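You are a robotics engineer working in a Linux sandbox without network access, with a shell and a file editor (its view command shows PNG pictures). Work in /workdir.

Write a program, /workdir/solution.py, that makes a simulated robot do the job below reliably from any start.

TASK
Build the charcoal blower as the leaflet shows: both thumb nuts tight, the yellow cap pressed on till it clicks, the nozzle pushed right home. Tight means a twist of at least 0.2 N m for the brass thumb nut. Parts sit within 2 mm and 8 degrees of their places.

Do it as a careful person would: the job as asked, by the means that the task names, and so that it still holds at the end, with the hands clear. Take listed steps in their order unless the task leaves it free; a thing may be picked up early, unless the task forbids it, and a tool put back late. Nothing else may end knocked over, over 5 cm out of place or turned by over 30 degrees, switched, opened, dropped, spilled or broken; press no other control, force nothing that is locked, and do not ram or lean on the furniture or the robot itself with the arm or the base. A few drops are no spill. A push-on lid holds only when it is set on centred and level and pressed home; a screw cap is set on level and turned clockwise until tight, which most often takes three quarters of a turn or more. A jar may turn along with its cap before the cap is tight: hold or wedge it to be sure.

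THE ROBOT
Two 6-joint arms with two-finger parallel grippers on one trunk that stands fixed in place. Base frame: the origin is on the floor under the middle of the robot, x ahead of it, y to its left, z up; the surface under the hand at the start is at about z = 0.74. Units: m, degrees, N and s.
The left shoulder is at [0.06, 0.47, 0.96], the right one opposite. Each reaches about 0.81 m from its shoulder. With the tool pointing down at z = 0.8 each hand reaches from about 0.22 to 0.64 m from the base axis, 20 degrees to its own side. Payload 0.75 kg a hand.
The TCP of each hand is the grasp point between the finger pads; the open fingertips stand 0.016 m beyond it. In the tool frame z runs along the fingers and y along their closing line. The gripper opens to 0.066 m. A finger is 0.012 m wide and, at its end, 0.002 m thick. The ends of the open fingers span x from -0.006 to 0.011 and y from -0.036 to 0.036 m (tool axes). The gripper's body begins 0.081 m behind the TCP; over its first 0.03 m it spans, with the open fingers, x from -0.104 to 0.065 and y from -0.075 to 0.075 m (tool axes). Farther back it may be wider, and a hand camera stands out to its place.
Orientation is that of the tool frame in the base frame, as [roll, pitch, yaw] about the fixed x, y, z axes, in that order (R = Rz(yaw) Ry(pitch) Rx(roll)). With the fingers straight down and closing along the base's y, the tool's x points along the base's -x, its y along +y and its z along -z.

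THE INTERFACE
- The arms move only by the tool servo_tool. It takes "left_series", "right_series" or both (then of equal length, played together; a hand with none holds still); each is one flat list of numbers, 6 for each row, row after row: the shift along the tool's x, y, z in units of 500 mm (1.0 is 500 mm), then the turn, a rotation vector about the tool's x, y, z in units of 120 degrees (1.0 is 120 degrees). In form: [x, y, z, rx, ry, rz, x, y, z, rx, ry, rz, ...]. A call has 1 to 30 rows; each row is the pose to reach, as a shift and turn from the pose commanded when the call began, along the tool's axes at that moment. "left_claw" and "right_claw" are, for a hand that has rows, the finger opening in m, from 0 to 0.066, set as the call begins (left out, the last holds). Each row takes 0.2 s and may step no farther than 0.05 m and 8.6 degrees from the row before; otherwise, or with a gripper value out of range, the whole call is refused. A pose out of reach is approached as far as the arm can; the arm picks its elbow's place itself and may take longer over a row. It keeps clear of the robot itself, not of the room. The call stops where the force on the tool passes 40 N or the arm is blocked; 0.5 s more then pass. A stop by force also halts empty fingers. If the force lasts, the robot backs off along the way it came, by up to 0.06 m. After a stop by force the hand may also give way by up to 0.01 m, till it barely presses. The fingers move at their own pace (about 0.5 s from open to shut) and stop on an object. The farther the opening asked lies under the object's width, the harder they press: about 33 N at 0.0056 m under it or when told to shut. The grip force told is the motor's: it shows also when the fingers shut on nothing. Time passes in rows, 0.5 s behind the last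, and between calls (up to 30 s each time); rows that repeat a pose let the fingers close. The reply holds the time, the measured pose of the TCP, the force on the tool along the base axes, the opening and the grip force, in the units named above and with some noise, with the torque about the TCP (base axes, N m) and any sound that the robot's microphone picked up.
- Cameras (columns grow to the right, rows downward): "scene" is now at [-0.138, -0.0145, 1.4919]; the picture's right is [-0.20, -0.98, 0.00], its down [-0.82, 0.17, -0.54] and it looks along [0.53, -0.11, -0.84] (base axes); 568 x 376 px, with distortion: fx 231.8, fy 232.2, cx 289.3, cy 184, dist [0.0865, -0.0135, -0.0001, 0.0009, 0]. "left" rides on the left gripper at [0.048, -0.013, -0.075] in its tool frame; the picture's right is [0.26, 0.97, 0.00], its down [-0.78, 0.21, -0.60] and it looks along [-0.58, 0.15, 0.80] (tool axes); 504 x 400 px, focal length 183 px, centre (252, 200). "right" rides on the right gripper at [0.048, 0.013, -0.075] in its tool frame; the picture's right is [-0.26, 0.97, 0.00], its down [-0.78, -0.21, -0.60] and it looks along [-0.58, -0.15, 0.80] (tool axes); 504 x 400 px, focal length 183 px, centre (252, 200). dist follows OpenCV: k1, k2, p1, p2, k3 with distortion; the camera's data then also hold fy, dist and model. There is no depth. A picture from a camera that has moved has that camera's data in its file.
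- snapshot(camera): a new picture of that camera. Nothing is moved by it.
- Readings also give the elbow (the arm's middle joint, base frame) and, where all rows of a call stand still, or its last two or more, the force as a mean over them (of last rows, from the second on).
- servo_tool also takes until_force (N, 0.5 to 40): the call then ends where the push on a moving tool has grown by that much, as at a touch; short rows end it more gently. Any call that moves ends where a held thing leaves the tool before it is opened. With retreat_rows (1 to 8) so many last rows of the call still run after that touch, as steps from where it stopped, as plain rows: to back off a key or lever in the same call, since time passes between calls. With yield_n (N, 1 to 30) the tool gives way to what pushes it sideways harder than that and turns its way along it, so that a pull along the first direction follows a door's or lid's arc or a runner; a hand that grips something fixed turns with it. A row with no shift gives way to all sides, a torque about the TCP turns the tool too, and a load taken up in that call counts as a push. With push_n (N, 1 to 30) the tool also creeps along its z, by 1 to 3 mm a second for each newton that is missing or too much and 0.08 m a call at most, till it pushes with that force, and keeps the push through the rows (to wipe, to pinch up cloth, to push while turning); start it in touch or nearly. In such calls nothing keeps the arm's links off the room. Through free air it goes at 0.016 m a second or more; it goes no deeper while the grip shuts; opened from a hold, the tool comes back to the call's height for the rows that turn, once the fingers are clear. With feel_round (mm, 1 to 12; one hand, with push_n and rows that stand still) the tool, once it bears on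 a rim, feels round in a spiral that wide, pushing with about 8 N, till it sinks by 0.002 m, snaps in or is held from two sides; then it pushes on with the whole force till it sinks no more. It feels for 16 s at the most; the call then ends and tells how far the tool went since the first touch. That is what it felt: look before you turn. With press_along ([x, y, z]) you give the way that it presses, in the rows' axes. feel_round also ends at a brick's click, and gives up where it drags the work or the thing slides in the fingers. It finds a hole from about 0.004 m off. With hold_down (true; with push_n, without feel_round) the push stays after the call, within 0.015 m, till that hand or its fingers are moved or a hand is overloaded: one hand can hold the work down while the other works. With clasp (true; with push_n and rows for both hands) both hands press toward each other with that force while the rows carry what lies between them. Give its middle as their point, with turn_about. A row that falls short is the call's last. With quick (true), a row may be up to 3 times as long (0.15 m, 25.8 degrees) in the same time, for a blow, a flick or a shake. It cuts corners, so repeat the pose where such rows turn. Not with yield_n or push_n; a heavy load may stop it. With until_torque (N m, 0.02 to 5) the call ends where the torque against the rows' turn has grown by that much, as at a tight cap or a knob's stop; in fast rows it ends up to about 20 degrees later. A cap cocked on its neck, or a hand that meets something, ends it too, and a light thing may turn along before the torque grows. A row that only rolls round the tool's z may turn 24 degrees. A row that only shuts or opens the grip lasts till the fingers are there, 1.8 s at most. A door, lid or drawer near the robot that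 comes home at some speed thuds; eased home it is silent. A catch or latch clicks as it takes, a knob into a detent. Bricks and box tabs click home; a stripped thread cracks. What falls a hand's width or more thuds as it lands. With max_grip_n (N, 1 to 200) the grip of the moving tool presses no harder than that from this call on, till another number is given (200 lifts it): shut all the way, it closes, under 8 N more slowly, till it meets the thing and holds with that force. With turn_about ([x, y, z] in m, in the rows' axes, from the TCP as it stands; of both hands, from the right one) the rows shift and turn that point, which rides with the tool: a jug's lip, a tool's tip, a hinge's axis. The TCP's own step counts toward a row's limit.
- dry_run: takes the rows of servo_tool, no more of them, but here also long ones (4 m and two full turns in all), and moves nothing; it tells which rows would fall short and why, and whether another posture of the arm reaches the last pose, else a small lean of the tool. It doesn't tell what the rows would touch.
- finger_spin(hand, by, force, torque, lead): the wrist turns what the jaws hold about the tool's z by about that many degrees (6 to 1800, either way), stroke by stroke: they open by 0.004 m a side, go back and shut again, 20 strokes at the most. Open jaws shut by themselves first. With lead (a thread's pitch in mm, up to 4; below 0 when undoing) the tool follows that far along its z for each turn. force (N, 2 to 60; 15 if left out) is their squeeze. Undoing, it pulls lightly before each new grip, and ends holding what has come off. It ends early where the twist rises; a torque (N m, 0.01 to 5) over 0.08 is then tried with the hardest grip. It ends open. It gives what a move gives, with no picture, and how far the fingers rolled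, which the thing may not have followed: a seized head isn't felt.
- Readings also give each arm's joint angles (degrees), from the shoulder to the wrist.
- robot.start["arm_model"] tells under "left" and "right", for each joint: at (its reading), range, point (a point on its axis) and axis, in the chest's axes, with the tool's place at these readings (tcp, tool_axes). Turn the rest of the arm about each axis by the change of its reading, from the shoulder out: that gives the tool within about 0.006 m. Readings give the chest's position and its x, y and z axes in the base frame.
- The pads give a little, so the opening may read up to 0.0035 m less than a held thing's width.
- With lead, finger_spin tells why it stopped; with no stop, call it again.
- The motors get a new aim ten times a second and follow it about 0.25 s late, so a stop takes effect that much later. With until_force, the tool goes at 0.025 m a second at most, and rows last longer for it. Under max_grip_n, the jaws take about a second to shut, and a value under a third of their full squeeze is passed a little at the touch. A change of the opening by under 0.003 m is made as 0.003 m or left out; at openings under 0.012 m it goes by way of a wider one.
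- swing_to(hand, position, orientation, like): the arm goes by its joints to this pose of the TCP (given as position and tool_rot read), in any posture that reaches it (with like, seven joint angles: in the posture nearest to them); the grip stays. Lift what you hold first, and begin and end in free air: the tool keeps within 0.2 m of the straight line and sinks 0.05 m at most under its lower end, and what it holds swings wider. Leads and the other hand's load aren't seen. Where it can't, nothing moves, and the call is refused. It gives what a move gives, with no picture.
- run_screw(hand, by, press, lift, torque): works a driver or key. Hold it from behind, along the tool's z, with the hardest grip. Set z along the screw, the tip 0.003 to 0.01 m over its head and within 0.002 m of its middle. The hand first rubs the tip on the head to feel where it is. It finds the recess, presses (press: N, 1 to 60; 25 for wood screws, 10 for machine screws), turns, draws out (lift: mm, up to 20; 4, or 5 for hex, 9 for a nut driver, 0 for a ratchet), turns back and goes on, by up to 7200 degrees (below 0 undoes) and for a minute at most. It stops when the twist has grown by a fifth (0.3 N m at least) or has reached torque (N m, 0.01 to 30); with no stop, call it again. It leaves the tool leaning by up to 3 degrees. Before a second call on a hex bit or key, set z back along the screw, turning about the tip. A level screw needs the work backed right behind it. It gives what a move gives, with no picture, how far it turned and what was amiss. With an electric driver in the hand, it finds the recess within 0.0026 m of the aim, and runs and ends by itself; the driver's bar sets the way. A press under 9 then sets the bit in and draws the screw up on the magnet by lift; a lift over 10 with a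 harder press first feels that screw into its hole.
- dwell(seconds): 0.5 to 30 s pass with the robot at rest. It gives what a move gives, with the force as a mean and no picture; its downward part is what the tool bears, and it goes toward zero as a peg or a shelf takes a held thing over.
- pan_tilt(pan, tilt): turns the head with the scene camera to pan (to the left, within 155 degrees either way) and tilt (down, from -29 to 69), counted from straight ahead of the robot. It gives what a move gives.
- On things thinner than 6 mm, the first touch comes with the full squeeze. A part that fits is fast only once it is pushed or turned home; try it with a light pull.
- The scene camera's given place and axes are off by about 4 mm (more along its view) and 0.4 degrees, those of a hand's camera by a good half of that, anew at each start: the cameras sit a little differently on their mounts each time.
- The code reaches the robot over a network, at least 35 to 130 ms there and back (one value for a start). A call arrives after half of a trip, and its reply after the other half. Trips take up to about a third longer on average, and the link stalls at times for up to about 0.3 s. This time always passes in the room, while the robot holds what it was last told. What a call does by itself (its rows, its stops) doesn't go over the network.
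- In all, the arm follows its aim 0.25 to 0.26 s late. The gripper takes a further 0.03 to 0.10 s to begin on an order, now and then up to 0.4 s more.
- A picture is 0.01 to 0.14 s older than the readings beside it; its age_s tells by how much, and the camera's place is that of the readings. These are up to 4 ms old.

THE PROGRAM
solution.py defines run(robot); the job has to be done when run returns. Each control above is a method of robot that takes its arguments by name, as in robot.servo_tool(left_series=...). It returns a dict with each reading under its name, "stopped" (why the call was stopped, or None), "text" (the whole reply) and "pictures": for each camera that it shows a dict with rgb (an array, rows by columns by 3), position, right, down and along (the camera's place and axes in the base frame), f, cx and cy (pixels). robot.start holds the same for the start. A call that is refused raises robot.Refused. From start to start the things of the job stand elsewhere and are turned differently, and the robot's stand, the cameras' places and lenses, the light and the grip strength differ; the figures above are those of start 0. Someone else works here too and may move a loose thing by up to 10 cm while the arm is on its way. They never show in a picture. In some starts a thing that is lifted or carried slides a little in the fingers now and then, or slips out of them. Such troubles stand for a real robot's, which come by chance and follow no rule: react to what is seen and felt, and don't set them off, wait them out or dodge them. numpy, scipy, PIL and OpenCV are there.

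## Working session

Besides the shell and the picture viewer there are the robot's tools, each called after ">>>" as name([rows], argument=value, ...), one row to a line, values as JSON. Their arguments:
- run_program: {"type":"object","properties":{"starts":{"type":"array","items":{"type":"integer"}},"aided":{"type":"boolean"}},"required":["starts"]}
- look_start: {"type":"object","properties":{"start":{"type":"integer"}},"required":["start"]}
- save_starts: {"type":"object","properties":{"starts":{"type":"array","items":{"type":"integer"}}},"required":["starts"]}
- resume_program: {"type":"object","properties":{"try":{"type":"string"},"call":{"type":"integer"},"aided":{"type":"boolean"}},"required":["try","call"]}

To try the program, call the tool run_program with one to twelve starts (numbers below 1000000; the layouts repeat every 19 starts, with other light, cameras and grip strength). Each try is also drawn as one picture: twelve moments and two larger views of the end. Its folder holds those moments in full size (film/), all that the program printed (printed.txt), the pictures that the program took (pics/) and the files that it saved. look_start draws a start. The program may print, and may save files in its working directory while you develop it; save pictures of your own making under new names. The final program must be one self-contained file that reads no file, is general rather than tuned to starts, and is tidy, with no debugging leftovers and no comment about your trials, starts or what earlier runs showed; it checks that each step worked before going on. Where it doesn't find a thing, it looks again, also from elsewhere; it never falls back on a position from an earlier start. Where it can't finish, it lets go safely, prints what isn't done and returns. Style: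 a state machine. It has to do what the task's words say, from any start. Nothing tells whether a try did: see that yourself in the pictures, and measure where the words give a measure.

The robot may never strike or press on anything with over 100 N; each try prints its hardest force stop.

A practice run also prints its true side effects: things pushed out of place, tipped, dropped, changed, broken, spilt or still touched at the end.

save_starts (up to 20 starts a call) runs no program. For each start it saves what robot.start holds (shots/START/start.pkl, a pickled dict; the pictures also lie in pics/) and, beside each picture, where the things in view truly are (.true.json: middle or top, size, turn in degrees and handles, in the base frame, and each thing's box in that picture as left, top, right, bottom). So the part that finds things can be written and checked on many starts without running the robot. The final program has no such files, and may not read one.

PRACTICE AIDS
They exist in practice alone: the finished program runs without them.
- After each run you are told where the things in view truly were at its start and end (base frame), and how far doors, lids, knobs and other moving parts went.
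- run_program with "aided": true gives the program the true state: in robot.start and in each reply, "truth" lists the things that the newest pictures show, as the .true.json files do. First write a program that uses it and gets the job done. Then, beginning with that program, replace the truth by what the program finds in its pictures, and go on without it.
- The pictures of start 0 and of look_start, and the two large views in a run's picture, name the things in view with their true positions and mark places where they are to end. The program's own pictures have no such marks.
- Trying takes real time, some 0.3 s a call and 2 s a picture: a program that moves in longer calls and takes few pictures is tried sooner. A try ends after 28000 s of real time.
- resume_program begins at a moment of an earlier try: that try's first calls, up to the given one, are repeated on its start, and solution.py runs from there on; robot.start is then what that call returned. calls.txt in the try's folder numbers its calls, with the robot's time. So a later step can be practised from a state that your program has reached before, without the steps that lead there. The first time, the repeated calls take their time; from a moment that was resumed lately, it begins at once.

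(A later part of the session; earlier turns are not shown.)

```bash
cd /workdir; ls; ls src dev; wc -l src/*
```

```text
dev
pics
runs
shots
solution.py
src
start0
viz
dev:
arm0.py
b.sh
ba.py
backlash.py
brief.py
cal_011_start0.pkl
cal_011_start6.pkl
calib.py
calls.py
cams_cap.pkl
cams_cream.pkl
cams_nozzle.pkl
cams_nut.pkl
cams_plate.pkl
case_ba.pkl
colours.py
ends.py
fing.py
fing2.py
ident.py
kin.py
layouts.py
lib.py
m_case.py
m_parts.py
mfit.py
mk.py
moves.py
multi.py
nuts.py
nuts2.py
offs.py
old
part.sh
rect.py
replay.py
show.py
slips.py
t_att.py
t_close.py
t_disc.py
t_look.py
t_plan.py
t_rum.py
t_sup.py
t_tips.py
tail.py
texts.py
tmp.py
try.py
view.py
why.py

src:
00_head.py
10_shape.py
20_parts.py
25_belief.py
30_fit.py
40_arm.py
50_sight.py
60_plan.py
70_hands.py
80_job.py
  104 src/00_head.py
  139 src/10_shape.py
  132 src/20_parts.py
   85 src/25_belief.py
  178 src/30_fit.py
  266 src/40_arm.py
  323 src/50_sight.py
  207 src/60_plan.py
  129 src/70_hands.py
  433 src/80_job.py
 1996 total
```

```bash
cd /workdir; cat src/00_head.py src/10_shape.py src/20_parts.py src/25_belief.py
```

```text
import contextlib
import functools
import itertools
import math
from typing import NamedTuple

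import cv2
import numpy as np
from scipy.spatial import ConvexHull
from scipy.spatial.transform import Rotation

MM = 1e-3
UP = np.array([0.0, 0.0, 1.0])


class Setback(Exception):
    """Something didn't go as meant; the job frees its hand, takes stock and tries again."""


# ---------------------------------------------------------------- poses (4 x 4)

def pose(position=(0, 0, 0), rotation=None):
    result = np.eye(4)
    result[:3, 3] = position
    if rotation is not None:
        result[:3, :3] = rotation
    return result


def turn(axis, degrees):
    """Rotation matrix about 'x', 'y' or 'z'."""
    c, s = math.cos(math.radians(degrees)), math.sin(math.radians(degrees))
    i, j = {"x": (1, 2), "y": (2, 0), "z": (0, 1)}[axis]
    result = np.eye(3)
    result[i, i], result[i, j], result[j, i], result[j, j] = c, -s, s, c
    return result


def level(x, y, z, yaw=0.0):
    return pose((x, y, z), turn("z", yaw))


def inverse(t):
    return pose(-t[:3, :3].T @ t[:3, 3], t[:3, :3].T)


def apply(t, points):
    return np.asarray(points, float) @ t[:3, :3].T + t[:3, 3]


def shifted(t, offset):
    return pose(t[:3, 3] + offset, t[:3, :3])


def rotvec(rotation):
    return Rotation.from_matrix(rotation).as_rotvec()


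def rotation_of(vector):
    return Rotation.from_rotvec(vector).as_matrix()


def twist_between(a, b):
    """Shift and rotation vector that lead from a to b, in a's axes."""
    step = inverse(a) @ b
    return np.concatenate([step[:3, 3], rotvec(step[:3, :3])])


def moved_by(t, twist):
    return t @ pose(twist[:3], rotation_of(twist[3:]))


def yaw_of(t):
    return math.degrees(math.atan2(-t[0, 1], t[1, 1]))


def tilt_of(t):
    return math.degrees(math.acos(min(1.0, t[2, 2])))


def heading(vector):
    return math.degrees(math.atan2(vector[1], vector[0]))


def wrap(degrees, period=360.0):
    return (degrees + period / 2) % period - period / 2


def polar(radius, degrees):
    return radius * math.cos(math.radians(degrees)), radius * math.sin(math.radians(degrees))


def norm(vector):
    return float(np.linalg.norm(vector))


def first(entry):
    return entry[0]


def spread(shift_mm, turn_degrees):
    """Standard deviations of a pose; each argument is one number or three."""
    return np.concatenate([np.ones(3) * shift_mm * MM, np.radians(np.ones(3) * turn_degrees)])


# ---------------------------------------------------------------- shapes

class Shape:
    """A part's edges and the solids that can hide edges. Built in mm, kept in m."""

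    STEP = 1.5

    def __init__(self):
        self.points = np.zeros((0, 3))
        self.strokes = np.zeros((0, 3))
        self.posts = []
        self.tubes = []
        self.hulls = []
        self.corners = np.zeros((0, 3))

    def _add(self, points, strokes):
        self.points = np.vstack([self.points, points * MM])
        self.strokes = np.vstack([self.strokes, strokes * MM])
        return self

    def line(self, a, b):
        a, b = np.array(a, float), np.array(b, float)
        count = max(1, round(norm(b - a) / self.STEP))
        share = (np.arange(count)[:, None] + 0.5) / count
        return self._add(a + share * (b - a), np.tile((b - a) / count, (count, 1)))

    def path(self, corners, closed=False):
        for a, b in zip(corners, corners[1:] + corners[:1] if closed else corners[1:]):
            self.line(a, b)
        return self

    def ring(self, x, y, z, radius):
        count = max(16, round(2 * math.pi * radius / self.STEP))
        angle = np.arange(count) * 2 * math.pi / count
        cos, sin, zero = np.cos(angle), np.sin(angle), np.zeros(count)
        return self._add(np.c_[x + radius * cos, y + radius * sin, z + zero],
                         np.c_[-sin, cos, zero] * 2 * math.pi * radius / count)

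    def tube(self, x, y, radius, foot, top, bore=0.0, edges="top foot side bore"):
        """An upright cylinder; edges names those of its edges that show."""
        self.tubes.append(np.array([x, y, radius, foot, top, bore]) * MM)
        rim = [np.add((x, y), polar(radius, a)) for a in range(0, 360, 30)]
        self.corners = np.vstack([self.corners, np.array([(*p, z) for p in rim for z in (foot, top)]) * MM])
        if "top" in edges:
            self.ring(x, y, top, radius)
        if "foot" in edges:
            self.ring(x, y, foot, radius)
        if "side" in edges:
            self.posts.append(np.array([x, y, radius, foot, top]) * MM)
        if "bore" in edges and bore:
            self.ring(x, y, top, bore)
        return self

    def hull(self, corners):
        """A convex solid without edges of its own."""
        corners = np.array(corners, float) * MM
        self.hulls.append(np.unique(ConvexHull(corners).equations.round(7), axis=0))
        self.corners = np.vstack([self.corners, corners])
        return self

    def loft(self, first, second):
        """A convex solid between two polygons, with all its edges."""
        self.path(first, closed=True).path(second, closed=True)
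        for a, b in zip(first, second):
            self.line(a, b)
        return self.hull(first + second)

    def box(self, xs, ys, zs):
        plan = [(xs[0], ys[0]), (xs[1], ys[0]), (xs[1], ys[1]), (xs[0], ys[1])]
        return self.loft([(*p, zs[0]) for p in plan], [(*p, zs[1]) for p in plan])

    def gear(self, teeth, root, tip, foot, top, root_width, tip_width, bore=0.0, phase=0.0, foot_shows=False):
        """A spur gear with a tooth at the angle phase."""
        outline = []
        for k in range(teeth):
            axes = turn("z", phase + 360 * k / teeth)
            for radius, side in ((root, -root_width), (tip, -tip_width), (tip, tip_width), (root, root_width)):
                outline.append(tuple(axes @ (radius, side / 2, top)))
        self.path(outline, closed=True)
        if foot_shows:
            self.path([(x, y, foot) for x, y, _ in outline], closed=True)
        return self.tube(0, 0, (root + tip) / 2, foot, top, bore, edges="bore")

    def edges(self, eye):
        """All edge points and their strokes, with the outlines that cylinders show to the eye."""
        points, strokes = [self.points], [self.strokes]
        for x, y, radius, foot, top in self.posts:
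            distance = math.hypot(eye[0] - x, eye[1] - y)
            count = max(1, round((top - foot) / MM / self.STEP))
            heights = foot + (np.arange(count) + 0.5) * (top - foot) / count
            swing = math.acos(min(1.0, radius / max(distance, 1e-9)))
            for side in (-swing, swing):
                angle = math.atan2(eye[1] - y, eye[0] - x) + side
                foot_point = x + radius * math.cos(angle), y + radius * math.sin(angle)
                points.append(np.c_[np.tile(foot_point, (count, 1)), heights])
                strokes.append(np.tile((0, 0, (top - foot) / count * (swing > 0)), (count, 1)))
        return np.vstack(points), np.vstack(strokes)

    def surface(self):
        """Points on the shape, some millimetres apart: its edges, and walls let down from its cylinders."""
        walls = [(*(np.add((x, y), polar(radius, a))), z) for x, y, radius, foot, top, _ in self.tubes
                 for a in np.linspace(0, 360, 6 + round(radius / MM), endpoint=False)
                 for z in np.linspace(foot, top, 2 + round((top - foot) / MM / 8))]
        return np.vstack([self.points[::2], np.reshape(walls, (-1, 3))])

    def distance(self, points):
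        """At least how far the points keep from the shape's convex solids."""
        return min((points @ planes[:, :3].T + planes[:, 3]).max(1).min(initial=1.0) for planes in self.hulls)

    def hides(self, points, eye, swell=-0.15 * MM):
        """Which of the points a solid, grown by swell, hides from the eye."""
        ray = eye - points
        hidden = np.zeros(len(points), bool)
        flat = np.maximum((ray[:, :2] ** 2).sum(1), 1e-12)
        rise = np.where(np.abs(ray[:, 2]) < 1e-9, 1e-9, ray[:, 2])
        for x, y, radius, foot, top, bore in self.tubes:
            offset = points[:, :2] - (x, y)
            middle = -(offset * ray[:, :2]).sum(1) / flat
            miss = (offset ** 2).sum(1) / flat - middle ** 2
            half = np.sqrt(np.maximum((radius + swell) ** 2 / flat - miss, 0))
            low, high = (foot - swell - points[:, 2]) / rise, (top + swell - points[:, 2]) / rise
            enter = np.maximum(np.maximum(np.minimum(low, high), middle - half), 0)
            leave = np.minimum(np.minimum(np.maximum(low, high), middle + half), 1)
            hit = enter < leave
            if bore:
                half = np.sqrt(np.maximum((bore - swell) ** 2 / flat - miss, 0))
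                hit &= (enter < middle - half) | (leave > middle + half)
            hidden |= hit
        for planes in self.hulls:
            height = points @ planes[:, :3].T + planes[:, 3] - swell
            rate = ray @ planes[:, :3].T
            rate = np.where(np.abs(rate) < 1e-12, 1e-12, rate)
            crossing = -height / rate
            enter = np.where(rate < 0, crossing, 0).max(1).clip(0)
            leave = np.where(rate > 0, crossing, 1).min(1).clip(None, 1)
            hidden |= enter < leave
        return hidden


# ---------------------------------------------------------------- the kit
# Each part's frame has its origin in the middle of its underside, z up. The case's x points
# from its pin to its foot, and its outlet lies along -y.

STUDS = (polar(72, 145.1), polar(72, -59.15))
SHORT_AXLE, TALL_AXLE = polar(34.15, 89.9), polar(35.5, 23.35)


def add_pin(shape, x, y, radius, foot, top):
    shape.tube(x, y, radius, foot, top - 1, edges="side").ring(x, y, top, radius - 0.9)


def case_shape():
    shape = Shape().tube(0, 0, 60, 0, 39.6, bore=55).tube(0, 0, 55, 0, 4.8, edges="top")
    add_pin(shape, 0, 0, 3.5, 4.8, 59.5)
    for x, y in STUDS:
        shape.tube(x, y, 12.95, 0, 39.8).tube(x, y, 2.9, 39.8, 55.9, edges="top side")
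    shape.box((78.6, 85.9), (-51.5, 51.5), (0, 38.5))
    neck = [(55.5, -22), (78.6, -22), (78.6, 22), (55.5, 22)]
    outlet = [(-57, -20), (-57, -84.8), (-23.3, -84.8), (-23.3, -52)]
    shape.path([(*p, 32.2) for p in neck]).hull([(*p, z) for p in neck for z in (0, 32.2)])
    shape.path([(*p, 0) for p in outlet]).path([(*p, 39) for p in outlet])
    for p in outlet[1:3]:
        shape.line((*p, 0), (*p, 39))
    shape.hull([(*p, z) for p in outlet for z in (0, 39)])
    return shape.box((-55.1, -25), (-110.1, -84.8), (4.5, 34.5))


def plate_shape():
    shape = Shape().tube(0, 0, 60, 0, 3, bore=17, edges="top bore")
    for x, y in STUDS:
        shape.tube(x, y, 12.8, 0, 3.4, bore=3.3, edges="top bore")
    for (x, y), collar, top in ((SHORT_AXLE, 6, 27.7), (TALL_AXLE, 18.1, 49.6)):
        shape.tube(x, y, 7, 3, collar, edges="top side")
        add_pin(shape, x, y, 3.95, collar, top)
    return shape


def fan_shape():
    shape = Shape().tube(0, 0, 50, 0, 3).tube(0, 0, 8.1, 3, 30, edges="side")
    for k in range(10):
        plan = [turn("z", 36 * k)[:2, :2] @ p for p in ((10.5, -0.93), (49.7, -0.93), (49.7, 0.93), (10.5, 0.93))]
        shape.loft([(*p, 3) for p in plan], [(*p, 22.3) for p in plan])
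    return shape.gear(10, 7.6, 11.8, 30, 42.4, 3.4, 1.55, bore=3.6)


def cream_shape():
    shape = Shape().gear(24, 21.7, 25.85, 0, 8.8, 3.47, 1.49, phase=7.5, foot_shows=True)
    return shape.gear(10, 7.6, 11.75, 8.8, 20.8, 3.4, 1.5, bore=4.03, phase=22.3)


def red_shape():
    shape = Shape().gear(28, 25.8, 30, 0, 8.7, 3.47, 1.37, phase=0.4, foot_shows=True)
    return shape.box((-8.1, 8.1), (-8.1, 8.1), (8.7, 20.8)).ring(0, 0, 20.8, 4.04)


def crank_shape():
    shape = Shape().tube(0, 0, 15.9, 0, 8.9, bore=8.3, edges="top foot side")
    shape.path([(-8.3, -8.3, 8.9), (8.3, -8.3, 8.9), (8.3, 8.3, 8.9), (-8.3, 8.3, 8.9)], closed=True)
    shape.box((12, 55.2), (-7.9, 7.9), (0, 4.75)).tube(55.2, 0, 7.9, 0, 4.75, edges="foot")
    return shape.tube(55.2, 0, 9, 8, 38, edges="side").tube(55.2, 0, 6.5, 38, 42.5, edges="top")


def nozzle_shape():
    socket, waist, mouth = ([(x, -w, low), (x, w, low), (x, w, high), (x, -w, high)] for x, w, low, high in
                            ((0, 17.5, 0, 35.2), (51.8, 17.5, 0, 35.2), (88, 22.2, 11.7, 25.5)))
    return Shape().loft(socket, waist).loft(waist, mouth)


def nut_shape():
    return Shape().tube(0, 0, 12.7, 5.7, 15, bore=3.3).tube(0, 0, 6.5, 0, 5.7, edges="foot").ring(0, 0, 0, 3.4)


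def cap_shape():
    return Shape().tube(0, 0, 11.1, 0, 12.8).tube(0, 0, 9, 12.8, 15, edges="").ring(0, 0, 0, 4.0)


def bush_shape():
    return Shape().tube(0, 0, 8, 0, 9.3, bore=3.73)


def add_finger(shape, side, gap):
    """One finger in tool axes; side is +1 or -1."""
    def mirrored(*points):
        return [(x, side * (y + gap / 2), z) for x, y, z in points]

    heel, toe, back = (-0.33, -0.18, 14.6), (8.96, -0.18, 14.6), (-24.74, 6.67, -52)
    brow, crest = (8.96, 3.4, 14.6), (16.08, 18.07, -20)
    shape.path(mirrored(back, heel, toe)).path(mirrored(brow, crest))
    shape.path(mirrored((8.23, 4.2, -28), (11.53, 5.95, -45)))
    shape.hull(mirrored(heel, toe, back, brow, crest, (20, 27, -41), (17, 5.5, -41), (-26, 7.5, -60), (-26, 30, -60)))
    knuckle = [(17, -41), (25, -49), (27.5, -55), (25, -62), (25, -90), (-20, -90), (-20, -60)]
    return shape.hull(mirrored(*[(x, y, z) for x, z in knuckle for y in (6, 32)]))


def fingers_shape(gap):
    return add_finger(add_finger(Shape(), 1, gap / MM), -1, gap / MM)


@functools.lru_cache(maxsize=None)
def hand_shape(gap):
    return fingers_shape(gap).hull([(x, y, z) for x in (-104, 65) for y in (-75, 75) for z in (-81, -180)])


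# Colours as log(red / green) and log(blue / green), counted from those of the table's wood.
TINTS = {"wood": (0, 0), "grey": (-0.13, 0.23), "blue": (-0.5, 0.65), "red": (0.62, 0.2),
         "yellow": (0.08, -0.58), "bronze": (0.27, -0.2)}


class Kind(NamedTuple):
    """A kind of part: its colours (the main one first), the turn after which it looks the same, the share of its
    outline that has to lie on a picture's edges, and the tilts at which it can come to lie after a fall."""
    name: str
    make_shape: object
    tints: tuple
    period: int
    bar: float = 0.65
    tipped: tuple = ()


NUT = Kind("nut", nut_shape, ("yellow", "bronze"), 0, tipped=(42, 90, 180))
KIT = (Kind("case", case_shape, ("blue",), 360, 0.6),
       Kind("plate", plate_shape, ("grey",), 360),
       Kind("fan", fan_shape, ("grey", "yellow"), 36, 0.53),
       Kind("nozzle", nozzle_shape, ("grey",), 360),
       Kind("crank", crank_shape, ("grey", "bronze", "red"), 360),
       Kind("red gear", red_shape, ("red",), 90, 0.5),
       Kind("cream gear", cream_shape, ("grey",), 180, 0.6),
       NUT, NUT,
       Kind("cap", cap_shape, ("yellow",), 0, tipped=(90, 180)),
       Kind("bush", bush_shape, ("bronze", "red"), 0, tipped=(90,)))

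# ---------------------------------------------------------------- what is known of where things are

def carry_twist(t):
    """Matrix that expresses a twist of the frame t as one of the frame that t is given in."""
    rotation, result = t[:3, :3], np.zeros((6, 6))
    result[:3, :3] = result[3:, 3:] = rotation
    result[:3, 3:] = np.cross(t[:3, 3], rotation.T).T
    return result


class Node:
    """Something with an uncertain pose, given in its parent's frame (or the room's)."""

    def __init__(self, local=np.eye(4), parent=None):
        self.local, self.parent = local, parent

    @property
    def world(self):
        return self.local if self.parent is None else self.parent.world @ self.local

    def chain(self):
        return [self] + (self.parent.chain() if self.parent else [])

    def rates(self):
        return np.eye(6)

    def nudge(self, step):
        self.local = moved_by(self.local, step)


class Belief:
    """A Kalman filter over the poses of all nodes."""

    def __init__(self):
        self.slots = {}
        self.cov = np.zeros((0, 0))

    def reset(self, node, sigma):
        """Forget how well the node's pose is known, and start again from these deviations."""
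        if node not in self.slots:
            self.slots[node] = slice(len(self.cov), len(self.cov) + len(sigma))
            self.cov = np.pad(self.cov, (0, len(sigma)))
        self.loosen(node, sigma, keep=0.0)
        return node

    def loosen(self, node, sigma, keep=1.0, axes=None):
        """Add doubt to the node's pose, along its own axes or those of a frame given in them."""
        slot, root = self.slots[node], np.diag(sigma) if axes is None else carry_twist(axes) * sigma
        self.cov[slot] *= keep
        self.cov[:, slot] *= keep
        self.cov[slot, slot] += root @ root.T

    def jog(self, node, sigma, keep=1.0):
        """Add doubt to the node's pose along the room's axes."""
        self.loosen(node, sigma, keep, pose(rotation=node.world[:3, :3].T))

    def rates(self, node, base):
        """How the node's pose in the frame of base (or the room) twists with the state."""
        rows, into = np.zeros((6, len(self.cov))), inverse(node.world)
        for sign, links in ((1, node.chain()), (-1, base.chain() if base else [])):
            for link in links:
                if link in self.slots:
                    rows[:, self.slots[link]] += sign * carry_twist(into @ link.world) @ link.rates()
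        return rows

    def doubt(self, node, base):
        rows = self.rates(node, base)
        return rows @ self.cov @ rows.T

    def attach(self, node, parent):
        """Let the node move with another parent from now on."""
        change = np.eye(len(self.cov))
        change[self.slots[node]] = self.rates(node, parent)
        self.cov = change @ self.cov @ change.T
        node.local = node.world if parent is None else inverse(parent.world) @ node.world
        node.parent = parent

    def update(self, node, base, step, before, after):
        """Take in a fit that twisted the node's pose by step and shrank its covariance."""
        gain = self.cov @ self.rates(node, base).T @ np.linalg.inv(before)
        self.cov = self.cov - gain @ (before - after) @ gain.T
        self.cov = (self.cov + self.cov.T) / 2
        for link, slot in self.slots.items():
            link.nudge(gain[slot] @ step)
```

```bash
cd /workdir; cat src/30_fit.py src/40_arm.py
```

```text
# ---------------------------------------------------------------- fitting shapes to pictures

class View:
    """A picture of a hand's camera. Poses and points here are in the camera's frame."""

    def __init__(self, picture):
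        self.rgb = np.asarray(picture["rgb"])
        self.focal = float(picture["f"])
        self.centre = np.array([picture["cx"], picture["cy"]]) - 0.5
        self.size = np.array(self.rgb.shape[1::-1])
        self.tones = cv2.GaussianBlur(255 * (self.rgb.astype(np.float32) / 255) ** 0.8, (0, 0), 0.6)
        logs = np.log(cv2.GaussianBlur(self.rgb.astype(np.float32), (0, 0), 0.8) + 6)
        self.colours = np.dstack([logs[..., 0] - logs[..., 1], logs[..., 2] - logs[..., 1], logs[..., 1]])
        self.maps = {}

    def project(self, points):
        return self.centre + self.focal * points[..., :2] / np.maximum(points[..., 2:], 1e-3)

    def rays(self, pixels):
        flat = (np.asarray(pixels, float) - self.centre) / self.focal
        return np.concatenate([flat, np.ones(flat.shape[:-1] + (1,))], -1)

    def sample(self, pixels):
        pixels = pixels.astype(np.float32)
        return cv2.remap(self.tones, pixels[..., 0], pixels[..., 1], cv2.INTER_CUBIC, borderMode=cv2.BORDER_REPLICATE)

    def edge_maps(self, blur):
        """For eight directions, how strong an edge across that direction each pixel has near it."""
        if not self.maps:
            dx, dy = (cv2.Sobel(self.tones, cv2.CV_32F, *order, scale=1 / 8) for order in ((1, 0), (0, 1)))
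            across = [np.linalg.norm(cv2.addWeighted(dx, cos, dy, sin, 0), axis=2)
                      for cos, sin in (polar(1, 22.5 * k) for k in range(8))]
            clear = [np.maximum(across[k] - 1.5 * across[k - 4], 0) ** 2 for k in range(8)]
            self.maps[0] = [c / (c + 8.0 ** 2) for c in clear]
        if blur not in self.maps:
            self.maps[blur] = np.array([cv2.GaussianBlur(m, (0, 0), blur) for m in self.maps[0]])
        return self.maps[blur]


def unhidden(points, screens):
    """Which points lie behind none of the screens: (shape, pose, margin)."""
    free = np.ones(len(points), bool)
    for shape, place, margin in screens:
        into = inverse(place)
        free[free] = ~shape.hides(apply(into, points[free]), into[:3, 3], margin)
    return free


class Outline:
    """The edge points that a shape at some pose shows in a view."""

    def __init__(self, view, shape, place, screens):
        self.view = view
        points, strokes = shape.edges(inverse(place)[:3, 3])
        ends = [view.project(apply(place, points + s * strokes)) for s in (-0.5, 0.5)]
        along, pixels = ends[1] - ends[0], (ends[0] + ends[1]) / 2
        length = np.linalg.norm(along, axis=1)
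        keep = (pixels > 3).all(1) & (pixels < view.size - 4).all(1) & (length > 0.2)
        keep[keep] = unhidden(apply(place, points[keep]), [(shape, place, -0.15 * MM)] + screens)
        self.points, self.pixels, self.length = points[keep], pixels[keep], np.minimum(length[keep], 4.0)
        self.along = along[keep] / length[keep, None]
        self.normal = self.along[:, ::-1] * (1, -1)
        self.bins = np.round(np.degrees(np.arctan2(self.normal[:, 1], self.normal[:, 0])) / 22.5).astype(int) % 8
        self.place, self.extent = place, float(self.length.sum())

    def search(self, reach):
        """Find the picture's edge across each point, within reach pixels."""
        if not len(self.pixels):
            self.found, self.weight, self.offset, self.contrast = self.pixels, self.length, self.length, self.length
            return self
        steps = np.arange(-math.ceil(reach + 1.5), math.ceil(reach + 1.5) + 0.1, 0.5)
        line = self.pixels[:, None] + steps[:, None] * self.normal[:, None]
        sides = [self.view.sample(line + s * self.along[:, None]) for s in (-1.0, 0.0, 1.0)]
        profile = sum(sides) / 3
        across = np.linalg.norm(profile[:, 2:] - profile[:, :-2], axis=2)
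        lengthwise = np.linalg.norm(sides[2] - sides[0], axis=2)[:, 2:-2] / 2
        before, here, after = across[:, :-2], across[:, 1:-1], across[:, 2:]
        strength = np.maximum(here - 0.7 * lengthwise, 0)
        merit = np.sqrt(strength) * np.exp(-0.5 * (steps[2:-2] / (0.7 * reach)) ** 2)
        merit *= (here >= before) & (here > after) & (np.abs(steps[2:-2]) <= reach)
        pick = np.arange(len(merit)), merit.argmax(1)
        bend = np.minimum(before[pick] - 2 * here[pick] + after[pick], -1e-6)
        self.offset = steps[2:-2][pick[1]] + np.clip(0.25 * (before[pick] - after[pick]) / bend, -0.5, 0.5)
        self.contrast = strength[pick] * (merit[pick] > 0)
        self.found = self.pixels + self.offset[:, None] * self.normal
        self.weight = self.length / 3 * self.contrast ** 2 / (self.contrast ** 2 + 12.0 ** 2)
        return self

    def misses(self, place):
        """How far the points lie from their edges at this pose, and how that changes with its twist."""
        seen = apply(place, self.points)
        slope = np.c_[self.normal, -(self.normal * seen[:, :2]).sum(1) / seen[:, 2]]
        slope = (slope * self.view.focal / seen[:, 2:]) @ place[:3, :3]
        return ((self.view.project(seen) - self.found) * self.normal).sum(1), np.c_[slope, np.cross(self.points, slope)]

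    def support(self):
        """The share of the outline that lies on an edge of the picture."""
        agree = np.exp(-0.5 * (self.offset / 0.7) ** 2) * np.clip(self.contrast / 10, 0, 1)
        return float(agree @ self.length / (self.extent + 10))

    def best_shift(self, blur, reach):
        """The shift in the picture that lays the outline best on edges, with its score."""
        width, maps = 2 * reach + 1, self.view.edge_maps(blur)
        some = slice(None, None, 1 + len(self.pixels) // 300)
        bins, length = self.bins[some], self.length[some]
        spots = np.round(self.pixels[some]).astype(int)[:, :, None] + np.arange(-reach, reach + 1)
        columns, rows = spots[:, 0].clip(0, self.view.size[0] - 1), spots[:, 1].clip(0, self.view.size[1] - 1)
        total = np.zeros((width, width))
        for k, strength in enumerate(maps):
            these = bins == k
            total += np.tensordot(length[these], strength[rows[these, :, None], columns[these, None, :]], 1)
        row, column = np.unravel_index(total.argmax(), total.shape)
        return total.max() / (length.sum() + 10), np.array([column, row], float) - reach

    def likely_poses(self, doubt):
        """Up to three distinct poses within the doubt that lay the outline well on edges, drawn ever more finely."""
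        some = slice(None, None, 1 + len(self.pixels) // 200)
        points, bins, length = self.points[some], self.bins[some], self.length[some]
        root, dice = np.linalg.cholesky(doubt), np.random.default_rng(0)

        def pixels_at(draws):
            twists = draws @ root.T
            moved = points @ rotation_of(twists[:, 3:]).transpose(0, 2, 1) + twists[:, None, :3]
            return self.view.project(apply(self.place, moved))

        scatter = math.sqrt(((pixels_at(np.eye(6)) - self.pixels[some]) ** 2).mean((1, 2)).sum())
        if scatter < 1:
            return []
        draws, width = 1.3 * dice.standard_normal((int(np.clip(150 * scatter, 300, 2000)), 6)), 1.0
        for stage in range(4):
            pixels = pixels_at(draws)
            spots = np.round(pixels).astype(int).clip(0, self.view.size - 1)
            maps = self.view.edge_maps(int(np.clip(round(scatter * width / 3), 1, 4)))
            scores = maps[bins, spots[..., 1], spots[..., 0]] @ length * np.exp(-0.006 * (draws ** 2).sum(1))
            order, width = np.argsort(-scores), width * 0.4
            if stage < 3:
                kept = draws[order[:30 >> stage]]
                draws = np.vstack([kept, np.repeat(kept, 15 << stage, 0)])
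                draws[len(kept):] += width * dice.standard_normal((len(draws) - len(kept), 6))
        chosen = []
        for k in order[:150]:
            if len(chosen) < 3 and all(np.abs(pixels[k] - pixels[other]).mean() > 1.5 for other in chosen):
                chosen.append(k)
        return [moved_by(self.place, root @ draws[k]) for k in chosen]


class Match:
    """A shape's pose, fitted to a view's edges from a first guess, and drawn toward what was expected."""

    def __init__(self, view, shape, screens, guess, expected, doubt, reaches):
        self.place, self.prior, stiffness = guess, doubt, np.linalg.inv(doubt)
        for reach in reaches:
            outline = Outline(view, shape, self.place, screens).search(reach)
            for width in (0.8, 0.5, 0.3):
                misses, rows = outline.misses(self.place)
                weight = outline.weight / (1 + (misses / (width * reach)) ** 2) ** 2 / (0.5 * reach) ** 2
                self.doubt = np.linalg.inv(stiffness + rows.T @ (rows * weight[:, None]))
                pull = stiffness @ twist_between(self.place, expected) - rows.T @ (misses * weight)
                self.place = moved_by(self.place, self.doubt @ pull)
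        self.outline = Outline(view, shape, self.place, screens).search(1.5)
        self.support = self.outline.support()
        self.evidence = (self.support - 0.5) * self.outline.extent
        self.step = twist_between(expected, self.place)
        self.surprise = math.sqrt(self.step @ stiffness @ self.step)


def silhouette(view, shape, place, screens):
    """A mask of the pixels where the shape shows."""
    corners = view.project(apply(place, shape.corners))
    low, high = (np.clip(p, 0, view.size - 1).astype(int) for p in (corners.min(0), corners.max(0) + 1))
    pixels = np.mgrid[low[0]:high[0], low[1]:high[1]].reshape(2, -1).T
    rays, depth = view.rays(pixels), apply(place, shape.corners)[:, 2]
    keep = ~unhidden(rays * depth.max(), [(shape, place, 0.0)])
    keep[keep] = unhidden(rays[keep] * depth.min(), screens)
    mask = np.zeros(view.rgb.shape[:2], np.uint8)
    mask[pixels[keep, 1], pixels[keep, 0]] = 1
    return mask

# ---------------------------------------------------------------- the arms

SHOULDERS = {"left": np.array([0.06, 0.47, 0.96]), "right": np.array([0.06, -0.47, 0.96])}
UPPER_ARM, FOREARM, HAND = np.array([0.06, 0.0, 0.3]), 0.3, 0.2
SAFE_STRETCH = 0.6035
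WRIST_TO_TOOL = turn("y", 90)
JOINT_RANGE = np.array([(-170, 170), (-100, 70), (23, 170), (-150, 150), (8, 123), (-170, 170)])
JOINT_STIFFNESS = np.array([43, 265, 227, 10, 37, 10.4])
OPEN = 0.066
PAD, FINGERTIPS = np.array([4.0, 0.0, 12.0]) * MM, np.array([4.3, 0.0, 14.6]) * MM


def pose_at(side, q):
    """The tool's pose for waist, shoulder, elbow, forearm roll, wrist pitch and wrist roll."""
    upper = turn("z", q[0]) @ turn("y", q[1])
    fore = upper @ turn("y", q[2] - 90)
    rotation = fore @ turn("x", q[3]) @ turn("y", q[4]) @ turn("x", q[5]) @ WRIST_TO_TOOL
    return pose(SHOULDERS[side] + upper @ UPPER_ARM + FOREARM * fore[:, 0] + HAND * rotation[:, 2], rotation)


def joints_at(side, tool, longest=norm(UPPER_ARM) + FOREARM):
    """The joint angles for a pose; one that is too far gives the arm stretched to its longest."""
    wrist = tool[:3, 3] - HAND * tool[:3, 2] - SHOULDERS[side]
    upper, span = norm(UPPER_ARM), min(norm(wrist), longest)
    crook = math.degrees(math.atan2(UPPER_ARM[0], UPPER_ARM[2]))
    bend, lift = (math.degrees(math.acos(np.clip(c, -1, 1))) for c in (
        (span ** 2 - upper ** 2 - FOREARM ** 2) / (2 * upper * FOREARM),
        (span ** 2 + upper ** 2 - FOREARM ** 2) / (2 * upper * span)))
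    waist, elbow = heading(wrist), bend + crook
    shoulder = math.degrees(math.atan2(norm(wrist[:2]), wrist[2])) - lift - crook
    own = (turn("z", waist) @ turn("y", shoulder + elbow - 90)).T @ tool[:3, :3]
    roll, pitch = heading((-own[2, 2], own[1, 2])), math.degrees(math.acos(np.clip(own[0, 2], -1, 1)))
    closing = (turn("x", roll) @ turn("y", pitch)).T @ own[:, 1]
    return np.array([waist, shoulder, elbow, roll, pitch, heading(closing[1:])])


def joint_rates(side, q):
    """The tool's twist for one degree of each joint, as columns."""
    here = pose_at(side, q)
    return np.array([twist_between(here, pose_at(side, q + 0.01 * step)) for step in np.eye(6)]).T * 100


def pointing_down(bearing, lean=0.0, spin=0.0):
    """Tool axes with the fingers down, leaning out along the bearing, and spun about themselves."""
    return turn("z", bearing) @ turn("y", 180 - lean) @ turn("z", spin)


class Linkage(Node):
    """The tool's pose by the motors' readings, with the joints' zeros and the shoulder's place unknown."""

    SIGMA = np.array([1.2, 0.7, 0.7, 3.5, 2.5, 3.5, 5 * MM, 5 * MM, 3 * MM])

    def __init__(self, side):
        super().__init__()
        self.side, self.errors, self.q = side, np.zeros(9), np.zeros(6)

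    def nudge(self, step):
        self.errors = self.errors + step
        self.local = self.pose_at(self.q)

    def rates(self):
        return np.c_[joint_rates(self.side, self.q + self.errors[:6]), np.r_[self.local[:3, :3].T, np.zeros((3, 3))]]

    def pose_at(self, q):
        return shifted(pose_at(self.side, q + self.errors[:6]), self.errors[6:])

    def joints_at(self, tool):
        return joints_at(self.side, shifted(tool, -self.errors[6:]), SAFE_STRETCH) - self.errors[:6]


def within_reach(q, margin=0.0):
    return bool(((q > JOINT_RANGE[:, 0] + margin) & (q < JOINT_RANGE[:, 1] - margin)).all())


def sweep(side, first, last, share):
    """The pose part of the way from first to last, on an arc round the shoulder."""
    ends = []
    for tool in (first, last):
        offset = tool[:3, 3] - SHOULDERS[side]
        axes = pointing_down(heading(offset)).T @ tool[:3, :3]
        axis = np.cross(UP, axes[:, 2])
        lean = axis / max(norm(axis), 1e-12) * math.asin(min(1.0, norm(axis)))
        ends.append(np.r_[heading(offset), norm(offset[:2]), offset[2], yaw_of(rotation_of(-lean) @ axes), lean])
    bearing, radius, height, spin, *lean = ends[0] + share * (ends[1] - ends[0])
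    return pose(SHOULDERS[side] + (*polar(radius, bearing), height),
                pointing_down(bearing) @ rotation_of(lean) @ turn("z", spin))


class Arm:
    """One arm. It learns how far each joint trails its command, and where the tool truly is."""

    UNMODELLED = spread(1.2, 0.3)
    ROW_UNITS = np.repeat([0.5, math.radians(120)], 3)
    USUAL_SAG = np.array([0.0, 1.1, 0.35, 0.0, 0.15, 0.0])

    def __init__(self, rig, side, belief):
        self.rig, self.side, self.belief = rig, side, belief
        self.shoulder, self.held = SHOULDERS[side], None
        self.sag, self.slack = self.USUAL_SAG, np.array([0.27, 0.6, 0.3, 0.08, 0.05, 0.15])
        self.linkage = belief.reset(Linkage(side), Linkage.SIGMA)
        self.tool = belief.reset(Node(parent=self.linkage), self.UNMODELLED)
        self.take(rig.robot.start)
        self.command = pose_at(side, self.q)
        picture = rig.robot.start["pictures"][side]
        axes = Rotation.from_matrix(np.array([picture[k] for k in ("right", "down", "along")]).T).as_matrix()
        mount = inverse(self.command) @ pose(picture["position"], axes)
        self.camera = belief.reset(Node(mount, self.tool), spread(2.2, 0.2))

    @property
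    def q(self):
        return self.linkage.q

    @property
    def pose(self):
        return self.tool.world

    def take(self, reply):
        """Note a reply's readings. What was seen of the tool's true pose fades as the arm moves."""
        self.gap, self.force = reply[self.side + "_finger_gap"], np.array(reply[self.side + "_ft_force"])
        self.twist = reply[self.side + "_moment"][2]
        axes = Rotation.from_euler("xyz", reply[self.side + "_tool_rot"], degrees=True).as_matrix()
        q = joints_at(self.side, pose(reply[self.side + "_position"], axes))
        keep = math.exp(-norm(q - self.q) / 80)
        self.linkage.q, self.linkage.local = q, self.linkage.pose_at(q)
        self.tool.local = moved_by(np.eye(4), keep * twist_between(np.eye(4), self.tool.local))
        self.belief.loosen(self.tool, self.UNMODELLED * math.sqrt(1 - keep ** 2), keep)

    def joints_for(self, target):
        return self.linkage.joints_at(target @ inverse(self.tool.local))

    def aim(self, q, way=0.0):
        """The command that brings the joints to q when they come this way (signs)."""
        return pose_at(self.side, q - self.sag + self.slack * way)

    def learn(self, way):
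        surprise = np.clip(joints_at(self.side, self.command) - self.q - (self.slack * way - self.sag), -1, 1)
        self.sag = np.clip(self.sag - 0.55 * surprise * np.abs(way), self.USUAL_SAG - 1.3, self.USUAL_SAG + 1.3)
        self.slack = np.clip(self.slack + 0.15 * surprise * way, 0.02, 1.0)

    def swing(self, command):
        angles = Rotation.from_matrix(command[:3, :3]).as_euler("xyz", degrees=True)
        self.rig.call("swing_to", hand=self.side, position=command[:3, 3].tolist(), orientation=angles.tolist())
        self.command = command

    def anchor(self):
        """Rows count from the last command. Give it outright, for the place where the arm is."""
        self.command = self.aim(self.q)
        with contextlib.suppress(Setback):
            self.swing(self.command)

    def play(self, commands, claw=None, **options):
        """Play these commands, one for each row; tells whether they ended at a torque that was asked for."""
        self.rig.moved = self
        if claw is not None:
            options[self.side + "_claw"] = float(np.clip(claw, 0, OPEN))
        for first in range(0, len(commands), 30):
            batch = commands[first:first + 30]
            rows = np.array([twist_between(self.command, command) for command in batch]) / self.ROW_UNITS
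            reply = self.rig.call("servo_tool", **{self.side + "_series": rows.ravel().tolist()}, **options)
            self.command = pose_at(self.side, self.q) if reply["stopped"] else batch[-1]
            if self.held and self.gap < self.held.least:
                raise Setback(f"the {self.held.part.name} has slipped in the fingers")
            if reply["stopped"] and "until_torque" in options:
                return True
            if reply["stopped"]:
                raise Setback(f"the {self.side} arm was {reply['stopped']}")
            if "out of reach" in reply["text"]:
                self.anchor()
                if norm(twist_between(self.command, commands[-1])[:3]) > 0.02:
                    raise Setback(f"the {self.side} arm can't get there")
        return False

    def go(self, *targets, pace=0.04, **options):
        """Move through the targets, by at most pace in a row."""
        here, q, way, commands = self.pose, self.q, np.zeros(6), [self.command]
        for target in targets:
            step = twist_between(here, target)
            count = math.ceil(max(norm(step[:3]) / pace, norm(step[3:]) / (3 * pace), 1))
            for k in range(1, count + 1):
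                following = self.joints_for(sweep(self.side, here, target, k / count))
                way, q = np.clip(way + (following - q) / 0.25, -1, 1), following
                commands += short_steps(commands[-1], self.aim(q, way))
            here = target
        self.play(commands[1:] + commands[-1:], **options)
        self.learn(way)

    def settle(self, target, point=np.zeros(3), within=0.5 * MM, tries=10):
        """Bring a point of the tool to its place at the target, last by the joints that stick least."""
        readiness = np.array([0.3, 0.25, 0.12, 1.0, 1.0, 1.0])
        into = carry_twist(pose(-point)) / spread(np.array([0.2, 0.2, 0.5]), np.array([0.6, 0.6, 0.3]))[:, None]
        for _ in range(tries):
            miss = into @ twist_between(self.pose, target)
            if norm(miss[:3]) * 0.2 * MM < within and norm(miss[3:]) < 2:
                return True
            rates = into @ joint_rates(self.side, self.q)
            ease = readiness * max(1.0, 0.2 * norm(miss[:3]), 0.6 * norm(miss[3:])) ** 2
            step = np.linalg.solve(rates.T @ rates + np.diag(ease ** -2 / 4), rates.T @ miss)
            way = np.clip(step / 0.06, -1, 1)
            command = self.aim(self.q + step * min(1.0, 3 / norm(step)), way)
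            self.play(short_steps(self.command, command) + [command])
            self.learn(way)
        return False

    def lean_on(self, target, most=0.03):
        """Add to the command what the loaded joints still lack of the target."""
        step = self.joints_for(target) - self.q
        step *= min(1.0, most / norm((joint_rates(self.side, self.q) @ step)[:3]))
        command = pose_at(self.side, joints_at(self.side, self.command) + step)
        self.play(short_steps(self.command, command, 0.008) + [command])

    def push(self, target, point, force):
        """Aim for the target, and as far beyond it as the soft joints need to give this force at a point."""
        speeds = (carry_twist(pose(-point)) @ joint_rates(self.side, self.q))[:3]
        twists = (self.pose[:3, :3].T @ force) @ speeds * math.degrees(1)
        give = np.degrees(twists / JOINT_STIFFNESS)
        command = self.aim(self.joints_for(target) + give, np.clip(give / self.slack, -1, 1))
        self.play(short_steps(self.command, command, 0.012) + [command] * 2)

    @contextlib.contextmanager
    def in_touch(self):
        """Keep what a load does to the joints apart from their own sag, and end with the arm relaxed."""
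        free = self.sag, self.slack
        try:
            yield
        finally:
            self.sag, self.slack = free
            self.play(short_steps(self.command, self.aim(self.q), 0.015))

    def roll(self, degrees, pace=22.0, **options):
        """Turn the wrist alone, clockwise as seen from behind the hand."""
        count = math.ceil(max(abs(degrees) / pace, 1))
        return self.play([self.command @ level(0, 0, 0, degrees * k / count) for k in range(1, count + 1)], **options)

    def grip(self, opening):
        self.play([self.command] * 3, claw=opening)


def short_steps(first, last, pace=0.048):
    """Poses up to last, in steps that a row may take."""
    step = twist_between(first, last)
    count = math.ceil(max(norm(step[:3]) / pace, norm(step[3:]) / 0.145, 1))
    return [moved_by(first, step * k / count) for k in range(1, count + 1)]


class Rig:
    """The robot's controls, with both arms kept up to date."""

    def __init__(self, robot, belief):
        self.robot, self.heard = robot, ""
        self.arms = [Arm(self, side, belief) for side in SHOULDERS]
        self.moved = self.arms[0]

    def call(self, control, **arguments):
        try:
            reply = getattr(self.robot, control)(**arguments)
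        except self.robot.Refused as refusal:
            raise Setback(f"{control} was refused: {refusal}") from None
        self.heard += str(reply.get("heard", ""))
        for arm in self.arms:
            if arm.side + "_position" in reply:
                arm.take(reply)
        return reply

    def other(self, arm):
        return self.arms[1 - self.arms.index(arm)]
```

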